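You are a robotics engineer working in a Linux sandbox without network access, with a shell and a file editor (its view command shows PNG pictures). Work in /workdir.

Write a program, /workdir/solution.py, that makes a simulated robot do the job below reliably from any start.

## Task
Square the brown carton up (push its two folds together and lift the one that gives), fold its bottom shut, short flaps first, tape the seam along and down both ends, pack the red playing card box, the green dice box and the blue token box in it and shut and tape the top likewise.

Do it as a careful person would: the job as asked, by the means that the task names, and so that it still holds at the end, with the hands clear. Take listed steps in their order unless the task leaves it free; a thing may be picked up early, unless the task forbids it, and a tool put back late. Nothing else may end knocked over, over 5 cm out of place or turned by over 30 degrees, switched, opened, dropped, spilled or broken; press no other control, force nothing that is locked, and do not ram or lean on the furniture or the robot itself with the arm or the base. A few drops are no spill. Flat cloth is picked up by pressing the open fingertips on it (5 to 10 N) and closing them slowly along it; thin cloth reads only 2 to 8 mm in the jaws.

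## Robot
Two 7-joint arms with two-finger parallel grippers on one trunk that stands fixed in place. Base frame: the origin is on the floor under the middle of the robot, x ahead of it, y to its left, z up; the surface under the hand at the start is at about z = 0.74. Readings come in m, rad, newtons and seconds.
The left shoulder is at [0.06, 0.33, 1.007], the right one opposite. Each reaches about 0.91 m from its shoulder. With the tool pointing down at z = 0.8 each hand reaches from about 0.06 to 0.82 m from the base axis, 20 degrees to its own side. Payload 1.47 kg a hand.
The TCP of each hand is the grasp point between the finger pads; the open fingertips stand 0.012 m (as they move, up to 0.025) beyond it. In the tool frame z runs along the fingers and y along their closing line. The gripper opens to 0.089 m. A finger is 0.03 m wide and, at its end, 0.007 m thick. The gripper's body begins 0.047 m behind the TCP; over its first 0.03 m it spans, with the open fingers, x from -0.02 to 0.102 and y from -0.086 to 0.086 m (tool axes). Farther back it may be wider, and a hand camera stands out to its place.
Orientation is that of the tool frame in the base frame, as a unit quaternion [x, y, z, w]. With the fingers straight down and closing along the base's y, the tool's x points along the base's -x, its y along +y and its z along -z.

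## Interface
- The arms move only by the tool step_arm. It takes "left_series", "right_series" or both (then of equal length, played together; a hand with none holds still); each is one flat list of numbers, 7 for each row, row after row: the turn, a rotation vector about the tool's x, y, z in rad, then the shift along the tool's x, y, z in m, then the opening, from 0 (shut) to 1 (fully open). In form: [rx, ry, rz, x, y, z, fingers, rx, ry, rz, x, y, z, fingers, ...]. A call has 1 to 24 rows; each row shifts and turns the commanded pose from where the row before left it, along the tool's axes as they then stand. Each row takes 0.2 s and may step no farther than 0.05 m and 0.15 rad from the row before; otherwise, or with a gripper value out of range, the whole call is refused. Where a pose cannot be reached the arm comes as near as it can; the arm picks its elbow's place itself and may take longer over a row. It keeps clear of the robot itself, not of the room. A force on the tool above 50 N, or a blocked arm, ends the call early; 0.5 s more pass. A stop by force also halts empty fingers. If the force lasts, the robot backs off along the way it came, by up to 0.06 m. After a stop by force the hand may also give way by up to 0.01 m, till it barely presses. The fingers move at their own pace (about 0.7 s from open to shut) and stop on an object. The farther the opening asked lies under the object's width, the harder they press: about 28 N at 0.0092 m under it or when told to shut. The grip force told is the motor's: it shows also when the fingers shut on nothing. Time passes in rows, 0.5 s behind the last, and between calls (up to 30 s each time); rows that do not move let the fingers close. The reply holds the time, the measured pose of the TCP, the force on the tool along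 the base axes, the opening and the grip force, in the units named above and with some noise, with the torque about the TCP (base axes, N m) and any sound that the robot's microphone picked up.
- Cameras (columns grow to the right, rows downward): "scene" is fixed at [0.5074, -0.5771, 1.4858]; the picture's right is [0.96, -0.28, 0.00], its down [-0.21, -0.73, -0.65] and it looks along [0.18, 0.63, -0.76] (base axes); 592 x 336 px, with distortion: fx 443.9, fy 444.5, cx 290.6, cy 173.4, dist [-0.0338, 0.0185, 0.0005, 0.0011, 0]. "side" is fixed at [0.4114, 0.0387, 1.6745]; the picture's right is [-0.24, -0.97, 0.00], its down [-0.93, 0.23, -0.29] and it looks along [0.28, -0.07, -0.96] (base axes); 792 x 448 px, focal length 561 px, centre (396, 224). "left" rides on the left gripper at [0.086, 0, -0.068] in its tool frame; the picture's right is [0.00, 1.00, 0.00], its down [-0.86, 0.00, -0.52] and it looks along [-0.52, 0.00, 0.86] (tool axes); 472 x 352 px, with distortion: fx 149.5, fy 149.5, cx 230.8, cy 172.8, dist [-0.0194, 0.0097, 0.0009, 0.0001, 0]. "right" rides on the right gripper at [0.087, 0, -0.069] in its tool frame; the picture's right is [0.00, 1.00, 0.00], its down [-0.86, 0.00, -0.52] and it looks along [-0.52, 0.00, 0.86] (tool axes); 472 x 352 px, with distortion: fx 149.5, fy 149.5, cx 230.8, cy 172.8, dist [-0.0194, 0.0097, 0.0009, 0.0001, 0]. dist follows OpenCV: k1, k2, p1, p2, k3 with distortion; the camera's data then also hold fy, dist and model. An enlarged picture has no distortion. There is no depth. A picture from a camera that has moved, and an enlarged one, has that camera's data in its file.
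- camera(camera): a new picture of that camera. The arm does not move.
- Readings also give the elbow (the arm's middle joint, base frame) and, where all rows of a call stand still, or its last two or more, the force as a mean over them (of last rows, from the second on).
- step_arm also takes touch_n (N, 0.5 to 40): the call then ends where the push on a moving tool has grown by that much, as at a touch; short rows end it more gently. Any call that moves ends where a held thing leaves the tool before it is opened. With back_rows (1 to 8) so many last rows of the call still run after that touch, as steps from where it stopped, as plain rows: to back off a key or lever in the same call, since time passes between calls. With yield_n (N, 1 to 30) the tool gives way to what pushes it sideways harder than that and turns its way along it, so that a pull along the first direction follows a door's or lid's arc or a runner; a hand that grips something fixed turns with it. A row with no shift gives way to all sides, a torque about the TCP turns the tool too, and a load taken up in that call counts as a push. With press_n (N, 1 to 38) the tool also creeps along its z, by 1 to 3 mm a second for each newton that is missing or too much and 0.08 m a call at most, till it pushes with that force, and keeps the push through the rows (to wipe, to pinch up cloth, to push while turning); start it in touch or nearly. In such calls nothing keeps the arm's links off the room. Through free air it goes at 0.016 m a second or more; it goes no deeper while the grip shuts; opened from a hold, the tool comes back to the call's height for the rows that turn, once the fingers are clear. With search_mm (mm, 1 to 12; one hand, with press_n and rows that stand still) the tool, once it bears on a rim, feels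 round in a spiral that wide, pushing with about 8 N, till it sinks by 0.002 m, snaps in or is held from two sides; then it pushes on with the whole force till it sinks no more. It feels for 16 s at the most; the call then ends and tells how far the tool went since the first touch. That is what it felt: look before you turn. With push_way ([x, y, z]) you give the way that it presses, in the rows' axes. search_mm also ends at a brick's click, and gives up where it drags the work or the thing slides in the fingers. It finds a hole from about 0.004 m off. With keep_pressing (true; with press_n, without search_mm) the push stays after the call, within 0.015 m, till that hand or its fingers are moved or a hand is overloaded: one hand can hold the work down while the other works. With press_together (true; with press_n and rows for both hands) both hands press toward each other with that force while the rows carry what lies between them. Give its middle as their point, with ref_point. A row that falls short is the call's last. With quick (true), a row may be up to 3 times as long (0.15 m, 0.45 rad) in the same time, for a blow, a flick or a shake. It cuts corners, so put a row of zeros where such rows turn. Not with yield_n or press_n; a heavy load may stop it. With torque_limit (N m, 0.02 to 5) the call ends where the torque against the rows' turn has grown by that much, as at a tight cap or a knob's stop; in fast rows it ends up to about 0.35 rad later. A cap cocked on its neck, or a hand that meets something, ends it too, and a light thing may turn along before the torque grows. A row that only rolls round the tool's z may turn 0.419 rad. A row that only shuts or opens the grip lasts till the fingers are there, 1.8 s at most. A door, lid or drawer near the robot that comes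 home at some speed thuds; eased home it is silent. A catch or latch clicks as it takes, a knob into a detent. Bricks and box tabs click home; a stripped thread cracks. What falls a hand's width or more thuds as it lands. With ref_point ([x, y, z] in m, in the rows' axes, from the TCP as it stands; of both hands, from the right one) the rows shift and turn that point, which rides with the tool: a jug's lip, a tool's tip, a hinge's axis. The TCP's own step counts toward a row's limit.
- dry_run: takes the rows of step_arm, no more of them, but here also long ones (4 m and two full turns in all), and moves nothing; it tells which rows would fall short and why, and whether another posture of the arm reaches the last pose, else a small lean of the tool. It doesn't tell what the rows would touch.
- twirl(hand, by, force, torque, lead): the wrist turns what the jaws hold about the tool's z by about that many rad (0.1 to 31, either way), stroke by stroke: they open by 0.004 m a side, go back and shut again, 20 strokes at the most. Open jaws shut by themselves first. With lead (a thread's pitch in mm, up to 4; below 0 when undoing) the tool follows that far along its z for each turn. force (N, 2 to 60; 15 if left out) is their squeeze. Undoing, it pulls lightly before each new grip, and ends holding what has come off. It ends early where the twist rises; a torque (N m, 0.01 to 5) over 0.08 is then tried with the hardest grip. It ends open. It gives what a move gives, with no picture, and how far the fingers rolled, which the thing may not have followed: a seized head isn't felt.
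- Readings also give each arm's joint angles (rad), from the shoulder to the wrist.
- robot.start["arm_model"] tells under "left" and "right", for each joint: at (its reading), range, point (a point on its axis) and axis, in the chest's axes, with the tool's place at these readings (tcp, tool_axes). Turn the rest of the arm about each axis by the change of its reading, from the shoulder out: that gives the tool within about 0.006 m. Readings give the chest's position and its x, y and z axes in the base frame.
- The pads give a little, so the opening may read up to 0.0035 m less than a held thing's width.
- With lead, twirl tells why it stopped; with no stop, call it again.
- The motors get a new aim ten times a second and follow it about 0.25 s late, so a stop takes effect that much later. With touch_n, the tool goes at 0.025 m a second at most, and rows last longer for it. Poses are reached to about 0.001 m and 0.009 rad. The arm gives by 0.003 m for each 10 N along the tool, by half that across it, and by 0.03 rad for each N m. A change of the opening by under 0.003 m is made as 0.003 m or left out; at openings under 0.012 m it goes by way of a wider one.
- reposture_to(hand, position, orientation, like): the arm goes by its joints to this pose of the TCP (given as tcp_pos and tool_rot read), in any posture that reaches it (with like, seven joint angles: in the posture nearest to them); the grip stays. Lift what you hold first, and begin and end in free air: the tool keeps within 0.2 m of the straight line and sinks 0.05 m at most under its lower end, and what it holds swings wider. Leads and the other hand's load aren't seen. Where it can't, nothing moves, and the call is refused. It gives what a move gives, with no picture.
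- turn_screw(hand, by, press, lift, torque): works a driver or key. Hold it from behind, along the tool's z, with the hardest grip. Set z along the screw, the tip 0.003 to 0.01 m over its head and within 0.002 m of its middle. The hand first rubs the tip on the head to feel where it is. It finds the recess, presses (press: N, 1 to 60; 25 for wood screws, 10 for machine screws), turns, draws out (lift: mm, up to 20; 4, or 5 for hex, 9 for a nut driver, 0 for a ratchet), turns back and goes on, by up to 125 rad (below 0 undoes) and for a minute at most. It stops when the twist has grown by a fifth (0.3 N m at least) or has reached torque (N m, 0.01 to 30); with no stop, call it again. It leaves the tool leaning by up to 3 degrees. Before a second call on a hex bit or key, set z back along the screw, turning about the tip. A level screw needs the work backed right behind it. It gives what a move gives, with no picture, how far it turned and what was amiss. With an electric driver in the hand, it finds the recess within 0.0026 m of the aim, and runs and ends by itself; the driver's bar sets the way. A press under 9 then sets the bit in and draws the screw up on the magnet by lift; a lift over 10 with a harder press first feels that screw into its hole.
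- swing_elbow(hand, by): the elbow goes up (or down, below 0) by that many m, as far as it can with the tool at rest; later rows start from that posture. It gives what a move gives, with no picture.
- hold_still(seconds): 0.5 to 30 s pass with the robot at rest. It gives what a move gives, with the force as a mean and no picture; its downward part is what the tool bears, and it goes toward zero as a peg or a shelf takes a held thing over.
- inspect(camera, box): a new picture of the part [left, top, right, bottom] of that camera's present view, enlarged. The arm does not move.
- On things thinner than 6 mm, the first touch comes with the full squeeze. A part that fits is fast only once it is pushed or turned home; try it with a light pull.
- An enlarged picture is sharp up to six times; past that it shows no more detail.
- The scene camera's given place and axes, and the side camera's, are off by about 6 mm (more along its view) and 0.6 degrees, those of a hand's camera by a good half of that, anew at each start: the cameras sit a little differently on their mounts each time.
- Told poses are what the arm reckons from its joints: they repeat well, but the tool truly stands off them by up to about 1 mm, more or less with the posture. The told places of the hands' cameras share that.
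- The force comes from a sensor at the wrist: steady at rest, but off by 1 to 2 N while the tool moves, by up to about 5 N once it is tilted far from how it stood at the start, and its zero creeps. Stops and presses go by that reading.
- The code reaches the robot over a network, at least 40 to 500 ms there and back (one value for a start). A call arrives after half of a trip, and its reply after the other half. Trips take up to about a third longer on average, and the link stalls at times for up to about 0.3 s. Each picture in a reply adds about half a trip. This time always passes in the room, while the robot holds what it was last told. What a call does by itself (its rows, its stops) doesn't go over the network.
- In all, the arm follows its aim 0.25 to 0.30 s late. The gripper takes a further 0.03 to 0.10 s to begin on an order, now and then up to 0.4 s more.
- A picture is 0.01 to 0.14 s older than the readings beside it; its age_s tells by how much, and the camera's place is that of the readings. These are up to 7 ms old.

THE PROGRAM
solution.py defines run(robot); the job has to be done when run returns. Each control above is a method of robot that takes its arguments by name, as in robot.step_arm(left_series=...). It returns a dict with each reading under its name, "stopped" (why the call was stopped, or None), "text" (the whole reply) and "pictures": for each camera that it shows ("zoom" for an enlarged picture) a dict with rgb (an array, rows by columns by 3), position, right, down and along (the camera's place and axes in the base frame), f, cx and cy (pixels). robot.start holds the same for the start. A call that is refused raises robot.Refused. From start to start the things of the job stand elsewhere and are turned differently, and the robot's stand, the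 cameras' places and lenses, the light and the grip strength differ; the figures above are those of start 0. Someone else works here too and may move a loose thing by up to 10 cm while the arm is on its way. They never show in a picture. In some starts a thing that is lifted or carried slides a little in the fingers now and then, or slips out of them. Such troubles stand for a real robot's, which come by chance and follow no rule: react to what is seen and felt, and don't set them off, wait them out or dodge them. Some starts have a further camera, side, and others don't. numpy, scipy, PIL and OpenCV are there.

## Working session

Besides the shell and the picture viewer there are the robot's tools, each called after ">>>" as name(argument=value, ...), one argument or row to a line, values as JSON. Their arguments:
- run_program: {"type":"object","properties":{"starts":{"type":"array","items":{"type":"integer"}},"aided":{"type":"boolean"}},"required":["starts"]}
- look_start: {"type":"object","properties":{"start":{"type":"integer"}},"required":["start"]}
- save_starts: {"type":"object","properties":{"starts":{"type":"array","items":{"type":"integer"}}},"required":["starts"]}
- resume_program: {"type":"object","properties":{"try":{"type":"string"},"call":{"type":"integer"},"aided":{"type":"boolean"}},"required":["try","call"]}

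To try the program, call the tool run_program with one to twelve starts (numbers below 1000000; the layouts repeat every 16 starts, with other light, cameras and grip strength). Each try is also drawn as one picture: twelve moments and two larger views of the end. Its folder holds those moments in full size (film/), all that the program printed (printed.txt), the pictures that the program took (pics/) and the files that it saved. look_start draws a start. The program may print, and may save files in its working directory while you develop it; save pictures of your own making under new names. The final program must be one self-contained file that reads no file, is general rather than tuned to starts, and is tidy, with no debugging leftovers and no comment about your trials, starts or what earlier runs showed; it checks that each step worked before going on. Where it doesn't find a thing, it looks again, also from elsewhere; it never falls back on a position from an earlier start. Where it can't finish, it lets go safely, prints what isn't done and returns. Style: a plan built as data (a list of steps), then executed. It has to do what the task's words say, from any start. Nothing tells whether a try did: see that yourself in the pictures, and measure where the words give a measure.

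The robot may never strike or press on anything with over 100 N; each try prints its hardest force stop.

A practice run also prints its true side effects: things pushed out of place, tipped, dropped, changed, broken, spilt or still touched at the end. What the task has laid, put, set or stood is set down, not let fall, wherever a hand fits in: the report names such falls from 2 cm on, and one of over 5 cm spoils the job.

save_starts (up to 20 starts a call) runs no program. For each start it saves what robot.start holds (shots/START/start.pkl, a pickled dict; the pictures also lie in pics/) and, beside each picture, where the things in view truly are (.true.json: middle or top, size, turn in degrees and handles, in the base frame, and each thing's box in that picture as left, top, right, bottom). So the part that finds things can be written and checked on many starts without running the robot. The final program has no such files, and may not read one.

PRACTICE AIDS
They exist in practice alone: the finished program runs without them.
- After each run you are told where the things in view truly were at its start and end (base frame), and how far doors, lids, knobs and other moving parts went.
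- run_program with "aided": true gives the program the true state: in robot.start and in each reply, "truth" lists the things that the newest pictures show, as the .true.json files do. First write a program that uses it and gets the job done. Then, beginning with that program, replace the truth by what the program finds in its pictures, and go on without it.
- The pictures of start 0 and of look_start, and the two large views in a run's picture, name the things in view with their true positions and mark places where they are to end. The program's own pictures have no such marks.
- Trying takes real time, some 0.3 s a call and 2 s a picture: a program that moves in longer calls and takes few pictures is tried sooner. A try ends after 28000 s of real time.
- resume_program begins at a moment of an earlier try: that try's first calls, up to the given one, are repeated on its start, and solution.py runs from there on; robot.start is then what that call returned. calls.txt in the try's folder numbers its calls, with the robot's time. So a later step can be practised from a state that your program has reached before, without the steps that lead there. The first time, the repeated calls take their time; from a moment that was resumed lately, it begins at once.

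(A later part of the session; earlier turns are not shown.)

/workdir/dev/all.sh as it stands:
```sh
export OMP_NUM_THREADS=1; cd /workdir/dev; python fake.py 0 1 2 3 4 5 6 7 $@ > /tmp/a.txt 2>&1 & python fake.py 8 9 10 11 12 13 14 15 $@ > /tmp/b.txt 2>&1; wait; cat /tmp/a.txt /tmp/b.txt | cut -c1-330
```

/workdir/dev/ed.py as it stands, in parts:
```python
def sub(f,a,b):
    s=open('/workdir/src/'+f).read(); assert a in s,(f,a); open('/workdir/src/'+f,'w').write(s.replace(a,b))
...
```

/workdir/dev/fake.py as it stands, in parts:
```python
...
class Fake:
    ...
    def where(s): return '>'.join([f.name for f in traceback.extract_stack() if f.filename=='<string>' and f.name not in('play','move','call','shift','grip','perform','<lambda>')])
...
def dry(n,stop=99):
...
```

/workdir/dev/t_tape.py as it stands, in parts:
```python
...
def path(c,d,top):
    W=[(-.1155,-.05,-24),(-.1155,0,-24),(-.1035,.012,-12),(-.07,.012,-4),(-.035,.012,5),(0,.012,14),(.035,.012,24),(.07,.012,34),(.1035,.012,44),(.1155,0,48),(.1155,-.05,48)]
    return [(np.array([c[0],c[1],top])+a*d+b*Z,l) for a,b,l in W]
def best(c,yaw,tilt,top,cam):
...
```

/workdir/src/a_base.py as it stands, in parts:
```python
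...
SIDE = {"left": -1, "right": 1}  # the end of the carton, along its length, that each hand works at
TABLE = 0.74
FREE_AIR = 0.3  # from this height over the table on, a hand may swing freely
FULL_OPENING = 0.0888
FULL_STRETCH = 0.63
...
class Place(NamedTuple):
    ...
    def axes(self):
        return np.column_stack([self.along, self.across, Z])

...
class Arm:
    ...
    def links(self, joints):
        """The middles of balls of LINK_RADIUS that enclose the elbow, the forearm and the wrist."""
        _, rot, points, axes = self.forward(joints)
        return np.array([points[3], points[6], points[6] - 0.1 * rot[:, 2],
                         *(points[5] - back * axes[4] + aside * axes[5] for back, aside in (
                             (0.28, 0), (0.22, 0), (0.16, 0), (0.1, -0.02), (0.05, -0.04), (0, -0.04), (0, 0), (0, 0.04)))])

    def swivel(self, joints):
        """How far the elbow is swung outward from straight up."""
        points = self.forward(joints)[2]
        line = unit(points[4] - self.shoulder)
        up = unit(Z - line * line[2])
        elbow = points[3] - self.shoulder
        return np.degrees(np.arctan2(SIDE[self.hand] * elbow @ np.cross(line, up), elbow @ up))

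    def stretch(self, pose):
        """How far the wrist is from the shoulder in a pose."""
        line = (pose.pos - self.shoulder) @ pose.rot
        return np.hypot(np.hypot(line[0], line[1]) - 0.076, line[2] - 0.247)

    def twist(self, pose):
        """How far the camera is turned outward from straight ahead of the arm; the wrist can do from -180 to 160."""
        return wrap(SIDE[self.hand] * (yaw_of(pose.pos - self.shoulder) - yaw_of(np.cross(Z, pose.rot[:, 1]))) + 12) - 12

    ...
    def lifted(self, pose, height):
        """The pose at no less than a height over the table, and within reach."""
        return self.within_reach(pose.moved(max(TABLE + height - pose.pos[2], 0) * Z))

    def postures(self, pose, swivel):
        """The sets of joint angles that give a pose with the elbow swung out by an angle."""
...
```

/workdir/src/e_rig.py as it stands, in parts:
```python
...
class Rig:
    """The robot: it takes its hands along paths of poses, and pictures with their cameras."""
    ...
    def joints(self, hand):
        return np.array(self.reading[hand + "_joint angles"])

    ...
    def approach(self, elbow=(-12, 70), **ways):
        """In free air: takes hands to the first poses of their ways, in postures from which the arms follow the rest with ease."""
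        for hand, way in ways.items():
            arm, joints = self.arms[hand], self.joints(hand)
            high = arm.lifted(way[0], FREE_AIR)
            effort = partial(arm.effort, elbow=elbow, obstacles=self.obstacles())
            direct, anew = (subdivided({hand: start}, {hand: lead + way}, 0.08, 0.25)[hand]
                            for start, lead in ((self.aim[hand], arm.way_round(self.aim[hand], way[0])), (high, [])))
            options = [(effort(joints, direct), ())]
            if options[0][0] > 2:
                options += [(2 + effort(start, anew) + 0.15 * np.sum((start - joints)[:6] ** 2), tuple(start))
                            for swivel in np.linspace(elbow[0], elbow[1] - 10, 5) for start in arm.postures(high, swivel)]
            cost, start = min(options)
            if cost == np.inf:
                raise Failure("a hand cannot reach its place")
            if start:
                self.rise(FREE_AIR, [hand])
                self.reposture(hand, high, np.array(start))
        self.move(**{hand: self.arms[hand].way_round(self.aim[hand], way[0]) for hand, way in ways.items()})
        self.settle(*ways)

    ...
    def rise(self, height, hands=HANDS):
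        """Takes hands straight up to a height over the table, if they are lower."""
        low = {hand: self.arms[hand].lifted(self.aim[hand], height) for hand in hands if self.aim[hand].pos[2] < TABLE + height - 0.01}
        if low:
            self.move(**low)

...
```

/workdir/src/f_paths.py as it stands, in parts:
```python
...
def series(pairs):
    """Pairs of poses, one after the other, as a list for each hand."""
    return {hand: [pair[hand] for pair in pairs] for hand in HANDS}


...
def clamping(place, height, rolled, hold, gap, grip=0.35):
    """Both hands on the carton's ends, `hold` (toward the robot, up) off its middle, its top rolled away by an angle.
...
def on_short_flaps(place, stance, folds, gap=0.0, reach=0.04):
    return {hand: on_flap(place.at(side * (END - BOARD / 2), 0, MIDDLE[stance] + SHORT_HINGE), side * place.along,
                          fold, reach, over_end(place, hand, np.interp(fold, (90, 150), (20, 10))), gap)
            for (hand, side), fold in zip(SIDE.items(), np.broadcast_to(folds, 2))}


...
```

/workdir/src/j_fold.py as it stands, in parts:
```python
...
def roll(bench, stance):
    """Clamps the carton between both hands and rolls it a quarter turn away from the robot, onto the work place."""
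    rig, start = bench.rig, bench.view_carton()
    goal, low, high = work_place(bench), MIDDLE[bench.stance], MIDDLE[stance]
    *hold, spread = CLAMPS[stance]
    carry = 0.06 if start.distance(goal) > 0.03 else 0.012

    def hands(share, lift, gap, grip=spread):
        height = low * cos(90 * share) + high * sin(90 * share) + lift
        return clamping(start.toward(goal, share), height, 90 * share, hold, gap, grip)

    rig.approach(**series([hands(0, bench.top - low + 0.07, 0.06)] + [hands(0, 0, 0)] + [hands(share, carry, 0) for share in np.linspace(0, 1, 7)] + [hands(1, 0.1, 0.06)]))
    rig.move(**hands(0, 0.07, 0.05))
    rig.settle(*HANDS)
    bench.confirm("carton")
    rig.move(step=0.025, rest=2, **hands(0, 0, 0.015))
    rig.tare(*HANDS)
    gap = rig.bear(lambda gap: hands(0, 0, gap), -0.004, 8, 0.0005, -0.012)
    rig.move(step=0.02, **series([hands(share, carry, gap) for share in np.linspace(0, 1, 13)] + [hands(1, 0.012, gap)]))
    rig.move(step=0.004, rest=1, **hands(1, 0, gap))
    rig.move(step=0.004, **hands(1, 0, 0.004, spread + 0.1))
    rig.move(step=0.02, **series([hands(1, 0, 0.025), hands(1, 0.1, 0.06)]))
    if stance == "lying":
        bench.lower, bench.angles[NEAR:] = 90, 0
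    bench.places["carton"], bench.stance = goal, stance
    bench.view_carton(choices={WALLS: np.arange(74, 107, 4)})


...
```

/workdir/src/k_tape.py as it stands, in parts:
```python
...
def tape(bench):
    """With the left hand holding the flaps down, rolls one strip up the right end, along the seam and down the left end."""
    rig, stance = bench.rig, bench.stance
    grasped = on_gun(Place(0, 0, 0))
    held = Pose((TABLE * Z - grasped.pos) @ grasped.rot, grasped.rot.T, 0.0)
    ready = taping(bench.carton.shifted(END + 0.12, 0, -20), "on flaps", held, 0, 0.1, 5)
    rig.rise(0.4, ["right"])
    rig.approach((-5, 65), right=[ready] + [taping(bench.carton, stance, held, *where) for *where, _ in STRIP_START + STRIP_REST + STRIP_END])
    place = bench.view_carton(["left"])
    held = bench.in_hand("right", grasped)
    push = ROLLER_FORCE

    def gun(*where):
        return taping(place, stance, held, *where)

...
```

```bash
cd /workdir/dev; cat > /tmp/t.py <<'E'
import sys; sys.path.insert(0,'/workdir/dev'); sys.argv=['x']
from fake import *
dry(9,8)
a=Fake().arms
print(np.round(a['left'].points,3), np.round(a['left'].axes,2), a['left'].tcp)
last={}; best=(9,)
for e in LOGS:
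    last[e['h']]=e
    if len(last)==2 and 'L' in last['left'] and 'L' in last['right']:
        D=np.linalg.norm(last['left']['L'][:,None]-last['right']['L'],axis=-1)
        if D.min()<best[0]: best=(D.min(),np.unravel_index(D.argmin(),D.shape),dict(last))
print(best[:2])
for h,e in best[2].items(): print(h,e['w'],np.round(e['q'],2),round(e['sw']),'\n',np.round(e['L'],3),np.round(e['pose'].pos,3))
E
python /tmp/t.py
```

```text
L9 [  0.49  -0.24 -85.2 ] t129 rep 3 6 bend_fL arms -50 | 6 bend_fR hands 1 | 7 bend_fL arms -23
[[0.06  0.33  1.007]
 [0.06  0.33  1.007]
 [0.028 0.438 1.278]
 [0.072 0.415 1.292]
 [0.366 0.224 1.263]
 [0.366 0.224 1.263]
 [0.427 0.179 1.166]] [[ 0.    0.   -1.  ]
 [ 0.96  0.29  0.  ]
 [ 0.11 -0.37 -0.92]
 [ 0.51  0.82 -0.26]
 [-0.77  0.57  0.29]
 [ 0.59  0.8  -0.  ]
 [ 0.    0.    1.  ]] [0.4269 0.1789 1.0161]
(np.float64(0.04131279528084987), (np.int64(3), np.int64(1)))
left fold_short_flaps>bend_flaps [ 0.03  1.04  1.28  1.42 -0.96  1.17 -0.17] 58 
 [[ 0.319  0.271  1.141]
 [ 0.486 -0.141  1.045]
 [ 0.484 -0.119  1.143]
 [ 0.532 -0.315  1.074]
 [ 0.517 -0.258  1.084]
 [ 0.503 -0.201  1.095]
 [ 0.47  -0.148  1.106]
 [ 0.438 -0.105  1.116]
 [ 0.427 -0.058  1.124]
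 [ 0.465 -0.048  1.123]
 [ 0.504 -0.038  1.121]] [ 0.489 -0.175  0.899]
right fold_short_flaps>bend_flaps [ 1.57 -0.37 -1.53  2.24 -0.14  0.93  1.62] 23 
 [[ 0.113 -0.434  1.281]
 [ 0.502 -0.332  1.051]
 [ 0.504 -0.358  1.147]
 [ 0.21  -0.438  1.303]
 [ 0.257 -0.423  1.268]
 [ 0.304 -0.408  1.234]
 [ 0.353 -0.411  1.195]
 [ 0.395 -0.418  1.162]
 [ 0.434 -0.405  1.133]
 [ 0.429 -0.367  1.143]
 [ 0.424 -0.328  1.154]] [ 0.499 -0.294  0.906]
```

```bash
cd /workdir/dev; cat > /tmp/t.py <<'E'
import sys; sys.path.insert(0,'/workdir/dev'); sys.argv=['x']
from fake import *
a=Fake().arms
print(np.round(a['right'].points,3), np.round(a['right'].axes,2), a['right'].tcp)
E
python /tmp/t.py; ls /workdir /workdir/tries | tail -40
```

```text
[[ 0.06  -0.33   1.007]
 [ 0.06  -0.33   1.007]
 [ 0.152 -0.516  1.214]
 [ 0.197 -0.488  1.219]
 [ 0.481 -0.282  1.231]
 [ 0.481 -0.282  1.231]
 [ 0.535 -0.228  1.134]] [[ 0.    0.    1.  ]
 [-0.9  -0.44  0.  ]
 [ 0.32 -0.63  0.71]
 [-0.44  0.56  0.7 ]
 [ 0.7   0.7  -0.12]
 [-0.71  0.71  0.  ]
 [-0.    0.   -1.  ]] [ 0.5346 -0.2283  0.9838]
/workdir:
dev
m.png
m_scene0.png
m_scene1.png
m_side0.png
m_side1.png
m_side2.png
m_side3.png
pics
runs
shots
solution.py
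src
start0ls: cannot access '/workdir/tries': No such file or directory
```

```bash
cd /workdir; ls runs | tail -5; ls runs/046_start9 | head -30; ls runs/046_start9/film; cat dev/mont.py dev/plot.py
```

```text
042_start9
043_start9
044_start9
045_start9
046_start9
calls.txt
film
film.png
log.txt
pics
printed.txt
shot_0114_carton.pkl
shot_0115_heldgun.pkl
shot_0155_carton.pkl
shot_0160_heldgun.pkl
solution.py
00_133s.png
01_144s.png
02_163s.png
03_172s.png
04_182s.png
05_193s.png
06_215s.png
07_227s.png
08_241s.png
09_254s.png
10_284s.png
11_286s.png
import sys,glob
from PIL import Image
def mont(fs,cols=2,out='/workdir/m.png',scale=1.0):
    ims=[Image.open(f).convert('RGB') for f in fs]
    ims=[i.resize((int(i.width*scale),int(i.height*scale)),Image.LANCZOS) for i in ims]
    w=max(i.width for i in ims);h=max(i.height for i in ims)
    rows=(len(ims)+cols-1)//cols
    W=Image.new('RGB',(w*cols,h*rows))
    for k,i in enumerate(ims): W.paste(i,((k%cols)*w,(k//cols)*h))
    W.save(out)
if __name__=='__main__':
    cols=int(sys.argv[1]);scale=float(sys.argv[2]);mont(sys.argv[3:],cols,scale=scale)
from fake import *
def top(b,extra=(),k=330):
    im=np.full((int(.85*k),int(1.3*k),3),255,np.uint8); px=lambda p:(int((0.4-p[1])*k),int((1.05-p[0])*k))
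    cv2.line(im,px(b.front.at(0,-1)),px(b.front.at(0,b.leftmost)),(0,0,0)); cv2.line(im,px(b.front.at(0,b.leftmost)),px(b.front.at(.6,b.leftmost)),(200,200,200))
    for n in b.places:
        for p in edge_points(b.blocks(n),.006): cv2.circle(im,px(p),0,dict(red=(0,0,255),green=(0,160,0),blue=(255,0,0),gun=(120,0,160),carton=(90,150,200)).get(n,(170,170,170)))
    for pl,(a,c),col in extra: cv2.polylines(im,[np.array([px(pl.at(i*a,j*c)) for i,j in((1,1),(1,-1),(-1,-1),(-1,1))])],True,col)
    for y in(.33,0,-.33): cv2.circle(im,px((.5,y)),2,(0,0,0))
    return im
if __name__=='__main__':
    ims=[]
    for n in range(16):
        b=layout(n); g=cheapest(squaring_cost(b),Place(0.5,-0.25,-90),0.18,24); w=work_place(b); ims.append(top(b,[(g,(.17,.116),(255,120,0)),(w,(END,FLANK),(0,0,255))])); cv2.putText(ims[-1],'%d  %.2f %.2f %.0f'%(n,*w),(5,15),0,.45,(0,0,0))
    mont(ims,4)
```

View /workdir/start0/pics/000_side.png

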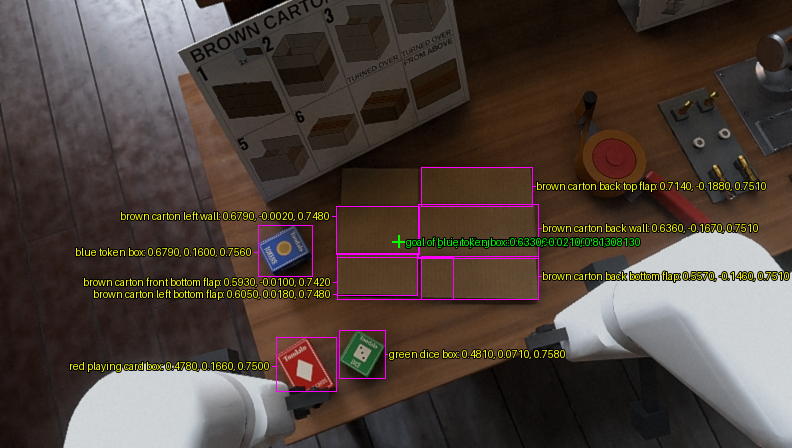

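```bash
cd /workdir/dev; cat ed.py; python - <<'E'
from ed import *
sub('a_base','*(points[5] - back * axes[4] + aside * axes[5] for back, aside in (','*(points[5] + SIDE[self.hand] * (aside * axes[5] - back * axes[4]) for back, aside in (')
E
bash all.sh r
```

```text
def sub(f,a,b):
    s=open('/workdir/src/'+f).read(); assert a in s,(f,a); open('/workdir/src/'+f,'w').write(s.replace(a,b))
def cut(f,a,z,b):
    s=open('/workdir/src/'+f).read(); i=s.index(a); j=s.index(z,i) if z else len(s); open('/workdir/src/'+f,'w').write(s[:i]+b+s[j:])
L0 [  0.52  -0.12 -88.4 ] t77 rep make_rL,squareL,rollL 5 FAIL a hand cannot reach its place
L1 [  0.45  -0.21 -76.8 ] t555 rep make_rL,squareL,fold_sL,fold_lL,take_gR,tapeR,tapeL,rollL,rollL,rollL,packL,packL,packL,tapeR,tapeL,returnR 6 bend_fL arms -66 | 6 bend_fR hands 0 | 7 bend_fL arms 17 | 12 rollL armcarton 5 | 13 approaR arms -10 | 14 packL carton -1 | 14 packL armcarton 10 | 17 riseL arms -65 | 17 bend_fR hands
L2 [  0.51  -0.05 -88.4 ] t72 rep make_rL,squareL 3 repostL arms 10 | 5 FAIL a hand cannot reach its place
L3 [  0.46  -0.28 -84.  ] t566 rep squareL,tapeR,tapeL,tapeL,rollL,rollL,rollL,spreadL,fold_sL,tapeL,tapeL 6 bend_fR arms -68 | 6 bend_fR hands 1 | 7 bend_fL arms -32 | 11 repostL armcarton -14 | 11 repostL carton -1 | 13 approaR arms -77 | 14 packR carton -1 | 17 bend_fL arms -76 | 17 bend_fR hands 1 | 18 bend_fL arms 4
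L4 [  0.46  -0.21 -78.  ] t562 rep make_rL,squareL,fold_sL,fold_lL,take_gR,tapeR,tapeL,rollL,rollL,rollL,packL,packL,packL,packL,packL,tapeL 6 bend_fL arms -71 | 6 bend_fR hands 0 | 7 bend_fL arms 11 | 12 rollL armcarton -1 | 12 rollR gun -4 | 13 approaR arms -17 | 14 packL carton -1 | 17 riseL arms -65 | 17 bend_fR hands 1 | 18
L5 [  0.47  -0.3  -88.8 ] t615 rep make_rL,rollL,fold_sL,fold_lL,tapeR,tapeL,tapeL,rollL,rollL,spreadL,fold_sL,tapeL,tapeL 2 slide_L red -4 | 2 slide_L green -6 | 3 make_rL armcarton 0 | 6 bend_fR hands 1 | 7 bend_fL arms -20 | 13 approaR arms -74 | 14 packR carton -1 | 17 bend_fL arms -52 | 17 bend_fR hands 1 | 18 bend_fL arms 
L6 [  0.46  -0.27 -84.  ] t583 rep make_rL,squareL,rollL,fold_sL,fold_lL,take_gR,tapeL,rollL,rollL,rollL,spreadL,fold_sL,fold_lL,tapeR,tapeL,tapeL,returnR 6 bend_fR arms -60 | 6 bend_fR hands 0 | 7 bend_fL arms -10 | 11 repostL armcarton -19 | 11 repostL carton 0 | 13 approaR arms -76 | 14 packR carton -1 | 17 bend_fR hands 1 | 
L7 [  0.45  -0.22 -78.  ] t634 rep make_rL,make_rL,rollL,fold_sL,fold_lL,take_gR,tapeL,tapeL,rollL,rollL,rollL,rollR,packL,packL,packL,fold_sL,tapeR,tapeL 2 slide_L red -4 | 2 slide_L green -4 | 3 riseL arms 1 | 4 squareL J7 0.1 | 6 bend_fL arms -67 | 6 bend_fR hands 0 | 7 bend_fL arms 13 | 12 rollL armcarton 2 | 13 approaR arms
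L8 [  0.48  -0.28 -87.6 ] t604 rep make_rL,squareL,rollL,fold_sL,take_gR,tapeL,tapeL,rollL,rollL,spreadL,packR,packL,fold_sL,tapeL,tapeL 6 bend_fL arms -34 | 6 bend_fR hands 1 | 7 bend_fL arms -16 | 13 approaR arms -75 | 14 packR carton -1 | 17 bend_fL arms -55 | 17 bend_fR hands 1 | 18 bend_fL arms -15
L9 [  0.49  -0.24 -85.2 ] t563 rep make_rL,squareL,fold_sL,take_gR,returnR,rollL,spreadL,packL,packL,packR,packL,fold_sL,take_gR,tapeL,tapeL 6 bend_fL arms -50 | 6 bend_fR hands 1 | 7 bend_fL arms -23 | 11 rollL armcarton 11 | 13 approaR arms -55 | 14 packL carton -1 | 14 packL armcarton 10 | 17 bend_fR arms -62 | 17 bend_fR han
L10 [  0.47  -0.26 -84.  ] t404 rep make_rL,squareL,rollL,fold_sL,tapeR,tapeL,returnR,rollL,rollL,rollL,spreadL,packR 6 bend_fL arms -60 | 6 bend_fR hands 1 | 7 bend_fL arms -13 | 9 repostR guncarton 0 | 9 repostR carton 0 | 11 repostL armcarton -11 | 11 repostL carton -1 | 13 approaR arms -78 | 14 packR carton -1 | 16 FAIL a ha
   SHORT roll left [ 0.9  0.6 -0.4  1.9 -1.6 -0.7 -3.1]
L11 [  0.46  -0.25 -81.6 ] t285 rep make_rR,make_rL,rollR,tapeL,rollL,rollL,rollL 5 rollL armcarton 2 | 6 bend_fL arms -62 | 6 bend_fR hands 1 | 7 approaR arms -36 | 9 tapeL sw+ -104.8 | 11 rollL J7 0.1 | 12 FAIL a hand cannot reach its place | 12 rollL J7 0.0
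L12 [  0.46  -0.22 -79.2 ] t568 rep make_rL,make_rR,squareL,fold_sL,fold_lL,take_gR,tapeR,tapeL,returnR,rollL,rollL,rollL,rollL,packL,packL,packL,packL,packL,take_gR,tapeL,returnR 6 bend_fL arms -73 | 6 bend_fR hands 1 | 7 bend_fL arms 5 | 10 repostR arms -26 | 10 repostR gunlow 70 | 10 repostR guncarton 31 | 13 approaR arms -7 
   SHORT square>approach left [-0.   0.7  1.3  1.9 -0.7  1.1  3.1]
L13 [  0.33  -0.35 -91.6 ] t42 rep make_rL 3 riseL arms -35 | 4 FAIL a hand cannot reach its place | 4 approaL J7 0.0
L14 [  0.45  -0.21 -76.8 ] t562 rep make_rL,squareL,fold_sL,fold_lL,take_gR,tapeR,tapeL,rollL,rollL,rollL,packL,packL,tapeL,tapeL,returnR 3 approaR arms -11 | 6 bend_fL arms -66 | 6 bend_fR hands 0 | 7 bend_fL arms 17 | 12 rollL armcarton 5 | 13 approaR arms -10 | 14 packL carton -1 | 14 packL armcarton 10 | 17 bend_fL arms -53 
L15 [   0.63   -0.11 -101.2 ] t71 rep make_rR,make_rL 5 FAIL a hand cannot reach its placeTraceback (most recent call last):
  File "<stdin>", line 2, in <module>
  File "/workdir/dev/ed.py", line 2, in sub
    s=open('/workdir/src/'+f).read(); assert a in s,(f,a); open('/workdir/src/'+f,'w').write(s.replace(a,b))
      ~~~~^^^^^^^^^^^^^^^^^^^
FileNotFoundError: [Errno 2] No such file or directory: '/workdir/src/a_base'
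```

View /workdir/runs/046_start9/film/06_215s.png

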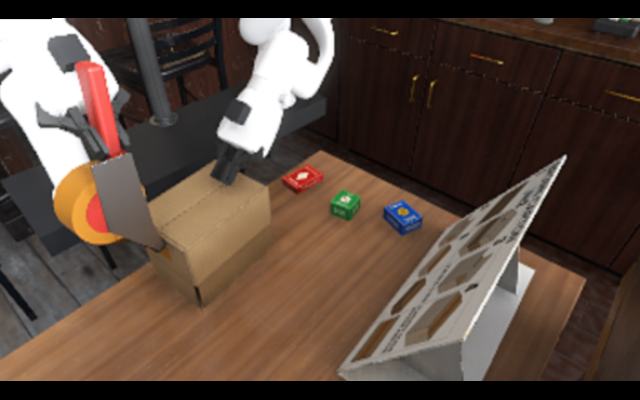

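```bash
cd /workdir/dev; cat > ed.py <<'E'
def _p(f): return '/workdir/src/'+f+('' if f.endswith('.py') else '.py')
def sub(f,a,b):
    s=open(_p(f)).read(); assert a in s,(f,a); open(_p(f),'w').write(s.replace(a,b))
def cut(f,a,z,b):
    s=open(_p(f)).read(); i=s.index(a); j=s.index(z,i) if z else len(s); open(_p(f),'w').write(s[:i]+b+s[j:])
E
python - <<'E'
from ed import *
sub('a_base','*(points[5] - back * axes[4] + aside * axes[5] for back, aside in (','*(points[5] + SIDE[self.hand] * (aside * axes[5] - back * axes[4]) for back, aside in (')
E
cp -r /workdir/src /workdir/dev/src_ctx7_start; bash all.sh
```

```text
L0 [  0.52  -0.12 -88.4 ] t65 rep 0 5 FAIL a hand cannot reach its place
L1 [  0.45  -0.21 -76.8 ] t528 rep 5 6 bend_fR hands 1 | 14 packL carton -1 | 17 bend_fR hands 1 | 20 tapeR J7 0.1
L2 [  0.51  -0.05 -88.4 ] t64 rep 0 5 FAIL a hand cannot reach its place
L3 [  0.46  -0.28 -84.  ] t545 rep 1 6 bend_fR hands 1 | 14 packR carton -1 | 17 bend_fR hands 1
L4 [  0.46  -0.21 -78.  ] t532 rep 4 6 bend_fR hands 1 | 9 roll_aR arms 16 | 12 rollR gun -4 | 14 packL carton -1 | 17 bend_fR hands 1
L5 [  0.47  -0.3  -88.8 ] t596 rep 3 2 slide_L red -4 | 2 slide_L green -6 | 6 bend_fR hands 1 | 9 repostR guncarton 0 | 9 repostR carton 0 | 9 roll_aR arms 19 | 14 packR carton -1 | 17 bend_fR hands 1 | 20 roll_aR arms 18
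L6 [  0.46  -0.27 -84.  ] t553 rep 2 6 bend_fR hands 1 | 14 packR carton -1 | 17 bend_fR hands 1
L7 [  0.45  -0.22 -78.  ] t610 rep 5 2 slide_L red -4 | 2 slide_L green -4 | 6 bend_fR hands 1 | 9 roll_aR arms 18 | 14 packL carton -1 | 16 packL carton -1 | 17 bend_fR hands 1
L8 [  0.48  -0.28 -87.6 ] t576 rep 2 6 bend_fR hands 1 | 9 roll_aR arms 5 | 14 packR carton -1 | 17 bend_fR hands 1 | 20 roll_aR arms 0
L9 [  0.49  -0.24 -85.2 ] t544 rep 6 6 bend_fR hands 1 | 9 roll_aR arms -8 | 14 packL carton -1 | 14 packL armcarton 11 | 17 bend_fR hands 1
L10 [  0.47  -0.26 -84.  ] t377 rep 3 6 bend_fR hands 1 | 9 repostR guncarton 0 | 9 repostR carton 0 | 9 roll_aR arms 13 | 14 packR carton -1 | 16 FAIL a hand cannot reach its place
L11 [  0.46  -0.25 -81.6 ] t309 rep 2 6 bend_fR hands 1 | 14 FAIL a hand cannot reach its place
L12 [  0.46  -0.22 -79.2 ] t537 rep 7 6 bend_fR hands 1 | 9 roll_aR arms 15 | 10 repostR gunlow 70 | 10 repostR guncarton 31 | 14 packL carton -1 | 17 bend_fR hands 1
L13 [  0.46  -0.24 -80.4 ] t321 rep 2 6 bend_fR hands 1 | 9 roll_aR arms 7 | 14 FAIL a hand cannot reach its place
L14 [  0.45  -0.21 -76.8 ] t537 rep 5 6 bend_fR hands 1 | 14 packL carton -1 | 17 bend_fR hands 1
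L15 [   0.63   -0.11 -101.2 ] t67 rep 1 5 FAIL a hand cannot reach its place
```

```bash
cd /workdir/dev; python - <<'E'
from ed import *
sub('f_paths','np.interp(fold, (90, 150), (20, 10))','np.interp(fold, (130, 165), (20, 8))')
E
cat > why.py <<'E'
"""why.py layout stop : tells which pose of an approach cannot be reached"""
import sys; A=sys.argv[1:]; sys.argv=['x']
from fake import *
_ap=Rig.approach
def ap(s,*a,**ways):
    try: return _ap(s,*a,**ways)
    except Failure:
        print(s.robot.where())
        for h,w in ways.items():
            arm=s.arms[h]; print(h,np.round(s.joints(h),1),'sw%.0f'%arm.swivel(s.joints(h)))
            for p in [arm.lifted(w[0],FREE_AIR)]+w: print('  ',np.round(p.pos,2),'z',np.round(p.rot[:,2],2),'str %.3f tw %.0f'%(arm.stretch(p),arm.twist(p)),*[np.round(q[3:],1) for q in arm.postures(p,20)[:1]])
        raise
Rig.approach=ap
dry(int(A[0]),int(A[1]))
E
python why.py 0 6; python why.py 15 6 | tail -14
```

```text
roll
left [ 0.8  0.  -0.3  2.1  0.3  0.9  1. ] sw-0
   [0.51 0.07 1.04] z [ 0.02 -0.67 -0.74] str 0.425 tw 72 [2.1 0.5 0.9 0.7]
   [0.51 0.07 1.  ] z [ 0.02 -0.67 -0.74] str 0.407 tw 72 [2.2 0.5 0.8 0.6]
   [0.51 0.01 0.85] z [ 0.02 -0.67 -0.74] str 0.395 tw 77 [2.2 0.8 0.4 0.3]
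   [0.51 0.01 0.91] z [ 0.02 -0.67 -0.74] str 0.402 tw 77 [2.2 0.6 0.5 0.5]
   [ 0.51 -0.    0.94] z [ 0.03 -0.67 -0.74] str 0.416 tw 79 [2.1 0.6 0.6 0.6]
   [ 0.52 -0.01  0.97] z [ 0.04 -0.67 -0.74] str 0.429 tw 80 [2.1 0.5 0.6 0.7]
   [ 0.53 -0.02  0.98] z [ 0.04 -0.67 -0.74] str 0.440 tw 81 [2.  0.5 0.6 0.8]
   [ 0.53 -0.03  0.97] z [ 0.05 -0.67 -0.74] str 0.447 tw 82 [2.  0.5 0.6 0.8]
   [ 0.54 -0.04  0.96] z [ 0.06 -0.67 -0.74] str 0.450 tw 83 [2.  0.5 0.5 0.8]
   [ 0.54 -0.05  0.94] z [ 0.07 -0.67 -0.74] str 0.450 tw 85 [2.  0.5 0.5 0.8]
   [0.53 0.   0.98] z [ 0.07 -0.67 -0.74] str 0.432 tw 81 [2.1 0.5 0.6 0.7]
right [ 1.5 -0.1 -1.4  2.1  0.2  1.1  1.5] sw7
   [ 0.5  -0.31  1.04] z [ 0.53  0.64 -0.55] str 0.303 tw 91 [2.5 0.9 0.7 0.4]
   [ 0.5  -0.31  0.99] z [ 0.53  0.64 -0.55] str 0.285 tw 91 [2.6 1.  0.6 0.3]
   [ 0.5  -0.25  0.85] z [ 0.53  0.64 -0.55] str 0.251 tw 99 [ 2.6  1.7  0.5 -0.5]
   [ 0.5  -0.25  0.91] z [ 0.53  0.64 -0.55] str 0.249 tw 99 [ 2.6  1.5  0.4 -0.1]
   [ 0.51 -0.26  0.94] z [ 0.36  0.64 -0.67] str 0.310 tw 96 [2.5 0.8 0.6 0.6]
   [ 0.52 -0.27  0.96] z [ 0.17  0.64 -0.75] str 0.382 tw 94 [2.3 0.5 0.9 1. ]
   [ 0.53 -0.28  0.97] z [-0.04  0.63 -0.78] str 0.453 tw 92 [2.  0.4 1.2 1.3]
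   [ 0.55 -0.29  0.97] z [-0.25  0.61 -0.75] str 0.517 tw 90 [1.7 0.3 1.5 1.4]
   [ 0.55 -0.3   0.96] z [-0.44  0.59 -0.67] str 0.573 tw 88 [1.4 0.3 1.8 1.6]
   [ 0.56 -0.31  0.94] z [-0.61  0.57 -0.55] str 0.620 tw 86 [1.  0.3 2.1 1.8]
   [ 0.57 -0.37  0.98] z [-0.61  0.57 -0.55] str 0.651 tw 79
L0 [  0.52  -0.12 -88.4 ] t65 rep 0 5 FAIL a hand cannot reach its place
   [ 0.55 -0.04  0.98] z [ 0.03 -0.67 -0.74] str 0.469 tw 80 [1.9 0.5 0.6 0.8]
right [ 0.5  0.3 -0.6  1.8  0.4  1.1  1.6] sw-8
   [ 0.58 -0.29  1.04] z [ 0.66  0.51 -0.55] str 0.329 tw 106 [2.4 1.  0.3 0.6]
   [ 0.58 -0.29  0.99] z [ 0.66  0.51 -0.55] str 0.314 tw 106 [2.4 1.2 0.3 0.3]
   [ 0.59 -0.23  0.85] z [ 0.66  0.51 -0.55] str 0.314 tw 112 [ 2.3  2.2  0.3 -0.7]
   [ 0.59 -0.23  0.91] z [ 0.66  0.51 -0.55] str 0.309 tw 112 [ 2.3  2.   0.2 -0.4]
   [ 0.58 -0.26  0.94] z [ 0.48  0.56 -0.67] str 0.348 tw 107 [2.4 0.9 0.4 0.7]
   [ 0.58 -0.28  0.96] z [ 0.27  0.6  -0.75] str 0.408 tw 102 [2.2 0.5 0.7 1.1]
   [ 0.57 -0.3   0.97] z [ 0.05  0.63 -0.78] str 0.471 tw 98 [1.9 0.4 1.1 1.3]
   [ 0.57 -0.32  0.97] z [-0.18  0.64 -0.75] str 0.529 tw 93 [1.6 0.3 1.5 1.5]
   [ 0.56 -0.34  0.96] z [-0.39  0.63 -0.67] str 0.579 tw 88 [1.3 0.3 1.8 1.6]
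   [ 0.55 -0.36  0.94] z [-0.58  0.61 -0.55] str 0.619 tw 84 [1.  0.3 2.1 1.7]
   [ 0.56 -0.42  0.98] z [-0.58  0.61 -0.55] str 0.651 tw 77
L15 [   0.63   -0.11 -101.2 ] t67 rep 1 5 FAIL a hand cannot reach its place
```

```bash
cd /workdir/dev; python - <<'E'
from ed import *
sub('j_fold','''    rig.approach(**series([hands(0, bench.top - low + 0.07, 0.06)] + [hands(0, 0, 0)] + [hands(share, carry, 0) for share in np.linspace(0, 1, 7)] + [hands(1, 0.1, 0.06)]))''','''    rig.approach(**series([hands(0, bench.top - low + 0.07, 0.06), hands(0, 0, 0), *(hands(share / 6, carry, 0) for share in range(7))]))''')
sub('j_fold','hands(1, 0.1, 0.06)]))','clamping(goal, high + 0.1, 60, hold, 0.06)]))')
E
for n in 5 12; do python fake.py $n v stop=11 | grep -E "^(take_gun|tape>appr|return_gun)" | grep -v " l sw"; done
```

```text
take_gun>rise r sw19 [ 0.9 -0.3 -1.2  1.8 -0.   1.5  1.3]
take_gun>approach r sw81 [ 0.7 -1.3 -1.2  2.2 -1.   0.9 -0.2]
take_gun r sw77 [ 0.7 -1.3 -1.6  2.4 -1.3  0.6 -0.2]
take_gun r sw75 [ 0.7 -1.4 -1.8  2.4 -1.4  0.5 -0.2]
take_gun r sw75 [ 0.8 -1.4 -2.   2.3 -1.6  0.4 -0.1]
take_gun r sw75 [ 0.8 -1.4 -2.   2.3 -1.6  0.4 -0.1]
take_gun r sw75 [ 0.8 -1.4 -1.9  2.3 -1.5  0.4 -0.1]
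tape>approach>reposture r sw55 [ 0.6 -0.9 -0.7  2.2 -0.9  1.  -2.7]
tape>approach r sw55 [ 0.6 -0.9 -0.7  2.2 -0.9  1.  -2.7]
return_gun>approach r sw24 [ 0.3 -0.4 -1.   1.9  0.3  1.1 -1.2]
return_gun>approach r sw28 [ 0.1 -0.5 -0.9  2.1  0.3  0.8 -1. ]
return_gun r sw37 [ 0.9 -0.7 -1.8  2.5  0.5  0.1 -1.6]
return_gun r sw45 [ 1.1 -0.9 -2.   2.5  0.5 -0.1 -1.7]
return_gun r sw48 [ 1.1 -0.9 -2.   2.4  0.5 -0.1 -1.7]
return_gun r sw48 [ 1.1 -0.9 -2.   2.4  0.5 -0.1 -1.7]
return_gun r sw31 [ 0.7 -0.5 -1.5  2.5  0.6  0.2 -1.5]
return_gun>rise r sw26 [ 0.1 -0.5 -0.9  2.3  0.4  0.6 -1.1]
return_gun>approach r sw0 [-0.4 -0.1 -0.1  1.8  0.2  1.5  1.1]
take_gun>rise r sw19 [ 1.1 -0.3 -1.2  1.8  0.   1.5  1.3]
take_gun>approach>reposture r sw60 [ 1.3 -1.  -1.3  2.2 -1.4  0.7  0.7]
take_gun>approach r sw60 [ 1.3 -1.  -1.3  2.2 -1.4  0.7  0.7]
take_gun r sw57 [ 1.4 -1.  -1.6  2.3 -1.9  0.5  1. ]
take_gun r sw60 [ 1.5 -1.1 -1.8  2.3 -2.2  0.5  1.2]
take_gun r sw65 [ 1.6 -1.3 -1.9  2.2 -2.4  0.6  1.2]
take_gun r sw65 [ 1.6 -1.3 -1.9  2.2 -2.4  0.6  1.2]
take_gun r sw63 [ 1.6 -1.2 -1.9  2.3 -2.3  0.6  1.2]
tape>approach>reposture r sw55 [ 0.9 -0.9 -0.7  2.2 -1.   1.1 -2.6]
tape>approach r sw55 [ 0.9 -0.9 -0.7  2.2 -1.   1.1 -2.6]
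return_gun>approach>reposture r sw42 [-2.   0.7  2.1  2.1 -0.8  0.6  0.4]
return_gun>approach r sw42 [-2.   0.7  2.1  2.1 -0.8  0.6  0.4]
return_gun r sw5 [-0.6  0.3  0.2  2.5 -0.4 -0.5  0.1]
return_gun r sw5 [-0.4  0.6  0.1  2.4 -0.3 -0.6 -0. ]
return_gun r sw5 [-0.4  0.6  0.1  2.4 -0.3 -0.7 -0.1]
return_gun r sw5 [-0.4  0.6  0.1  2.4 -0.3 -0.7 -0.1]
return_gun r sw6 [-0.9  0.2  0.5  2.4 -0.8 -0.3  0.4]
return_gun>rise r sw38 [-2.   0.6  1.9  2.2 -1.   0.4  0.5]
return_gun>approach r sw17 [-2.1  0.2  2.   1.8  0.   1.5  1.3]
```

```bash
cd /workdir/dev; python - <<'E'
from ed import *
sub('e_rig','''            high = arm.lifted(way[0], FREE_AIR)
''','''            free = FREE_AIR + GUN_HANG * (self.holding[hand] == "gun")
            high = arm.lifted(way[0], free)
''')
sub('e_rig','self.rise(FREE_AIR, [hand])','self.rise(free, [hand])')
sub('a_base','FULL_OPENING = ','GUN_HANG = 0.16  # and this much higher with the tape gun\nFULL_OPENING = ')
sub('a_base','FREE_AIR = 0.3  # from this height over the table on, a hand may swing freely','FREE_AIR = 0.3   # from this height over the table on, a hand may swing freely,')
sub('k_tape','rig.rise(0.4, ["right"])','rig.rise(FREE_AIR + GUN_HANG, ["right"])')
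E
python why.py 10 22; python why.py 11 22; python why.py 13 22; python plot.py
```

```text
pack
left [ 0.9  0.6 -0.4  1.2  0.3  1.1 -0.1] sw-14
   [ 0.62 -0.05  1.04] z [-0.06 -0.5  -0.87] str 0.606 tw 117 [1.1 0.2 1.2 1.9]
   [ 0.64 -0.07  0.98] z [-0.06 -0.5  -0.87] str 0.606 tw 117 [1.1 0.2 1.1 1.9]
   [ 0.66 -0.08  0.77] z [-0.06 -0.5  -0.87] str 0.610 tw 117 [1.1 0.2 0.8 1.7]
   [ 0.64 -0.07  0.98] z [-0.06 -0.5  -0.87] str 0.606 tw 117 [1.1 0.2 1.1 1.9]
   [ 0.59 -0.13  0.98] z [-0.5   0.02 -0.87] str 0.763 tw 38
   [ 0.54 -0.19  0.98] z [-0.01  0.5  -0.87] str 0.767 tw -41
   [ 0.48 -0.26  0.97] z [ 0.5   0.05 -0.87] str 0.621 tw -120 [ 0.9 -0.9  1.3 -1.7]
L10 [  0.47  -0.26 -84.  ] t375 rep 3 9 roll_aR arms 13 | 14 packR carton -1 | 16 FAIL a hand cannot reach its place
pack
left [ 1.3 -0.2 -0.5  2.2 -0.1  0.9  0.1] sw7
   [ 0.43 -0.03  1.04] z [-0.14 -0.31 -0.94] str 0.493 tw 109 [1.8 0.  1.2 1.9]
   [ 0.43 -0.03  0.98] z [-0.14 -0.31 -0.94] str 0.464 tw 109 [2.  0.  1.  1.9]
   [ 0.43 -0.03  0.77] z [-0.14 -0.31 -0.94] str 0.420 tw 109 [ 2.1 -0.   0.5  1.7]
   [ 0.43 -0.03  0.98] z [-0.14 -0.31 -0.94] str 0.464 tw 109 [2.  0.  1.  1.9]
   [ 0.44 -0.11  0.97] z [-0.33  0.08 -0.94] str 0.616 tw 35 [ 1.  -0.1  1.7  0.7]
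   [ 0.44 -0.18  0.97] z [ 0.02  0.34 -0.94] str 0.669 tw -40
   [ 0.45 -0.25  0.97] z [ 0.34  0.05 -0.94] str 0.624 tw -115 [ 0.9 -0.7  1.4 -1.7]
L11 [  0.46  -0.25 -81.6 ] t304 rep 3 14 FAIL a hand cannot reach its place
pack
left [ 1.4 -0.3 -0.5  2.3 -0.2  0.9  0.2] sw10
   [ 0.39 -0.04  1.04] z [-0.08 -0.33 -0.94] str 0.455 tw 124 [2.  0.  1.1 2.1]
   [ 0.39 -0.04  0.98] z [-0.08 -0.33 -0.94] str 0.424 tw 124 [ 2.1 -0.   0.9  2.1]
   [ 0.39 -0.04  0.77] z [-0.08 -0.33 -0.94] str 0.379 tw 124 [ 2.3 -0.1  0.3  2. ]
   [ 0.39 -0.04  0.98] z [-0.08 -0.33 -0.94] str 0.424 tw 124 [ 2.1 -0.   0.9  2.1]
   [ 0.41 -0.1   0.97] z [-0.34  0.04 -0.94] str 0.591 tw 45 [ 1.3 -0.1  1.6  0.8]
   [ 0.43 -0.17  0.97] z [-0.01  0.34 -0.94] str 0.662 tw -35
   [ 0.45 -0.24  0.97] z [ 0.34  0.06 -0.94] str 0.616 tw -115 [ 1.  -0.7  1.4 -1.7]
L13 [  0.46  -0.24 -80.4 ] t317 rep 3 9 roll_aR arms 8 | 14 FAIL a hand cannot reach its place
```

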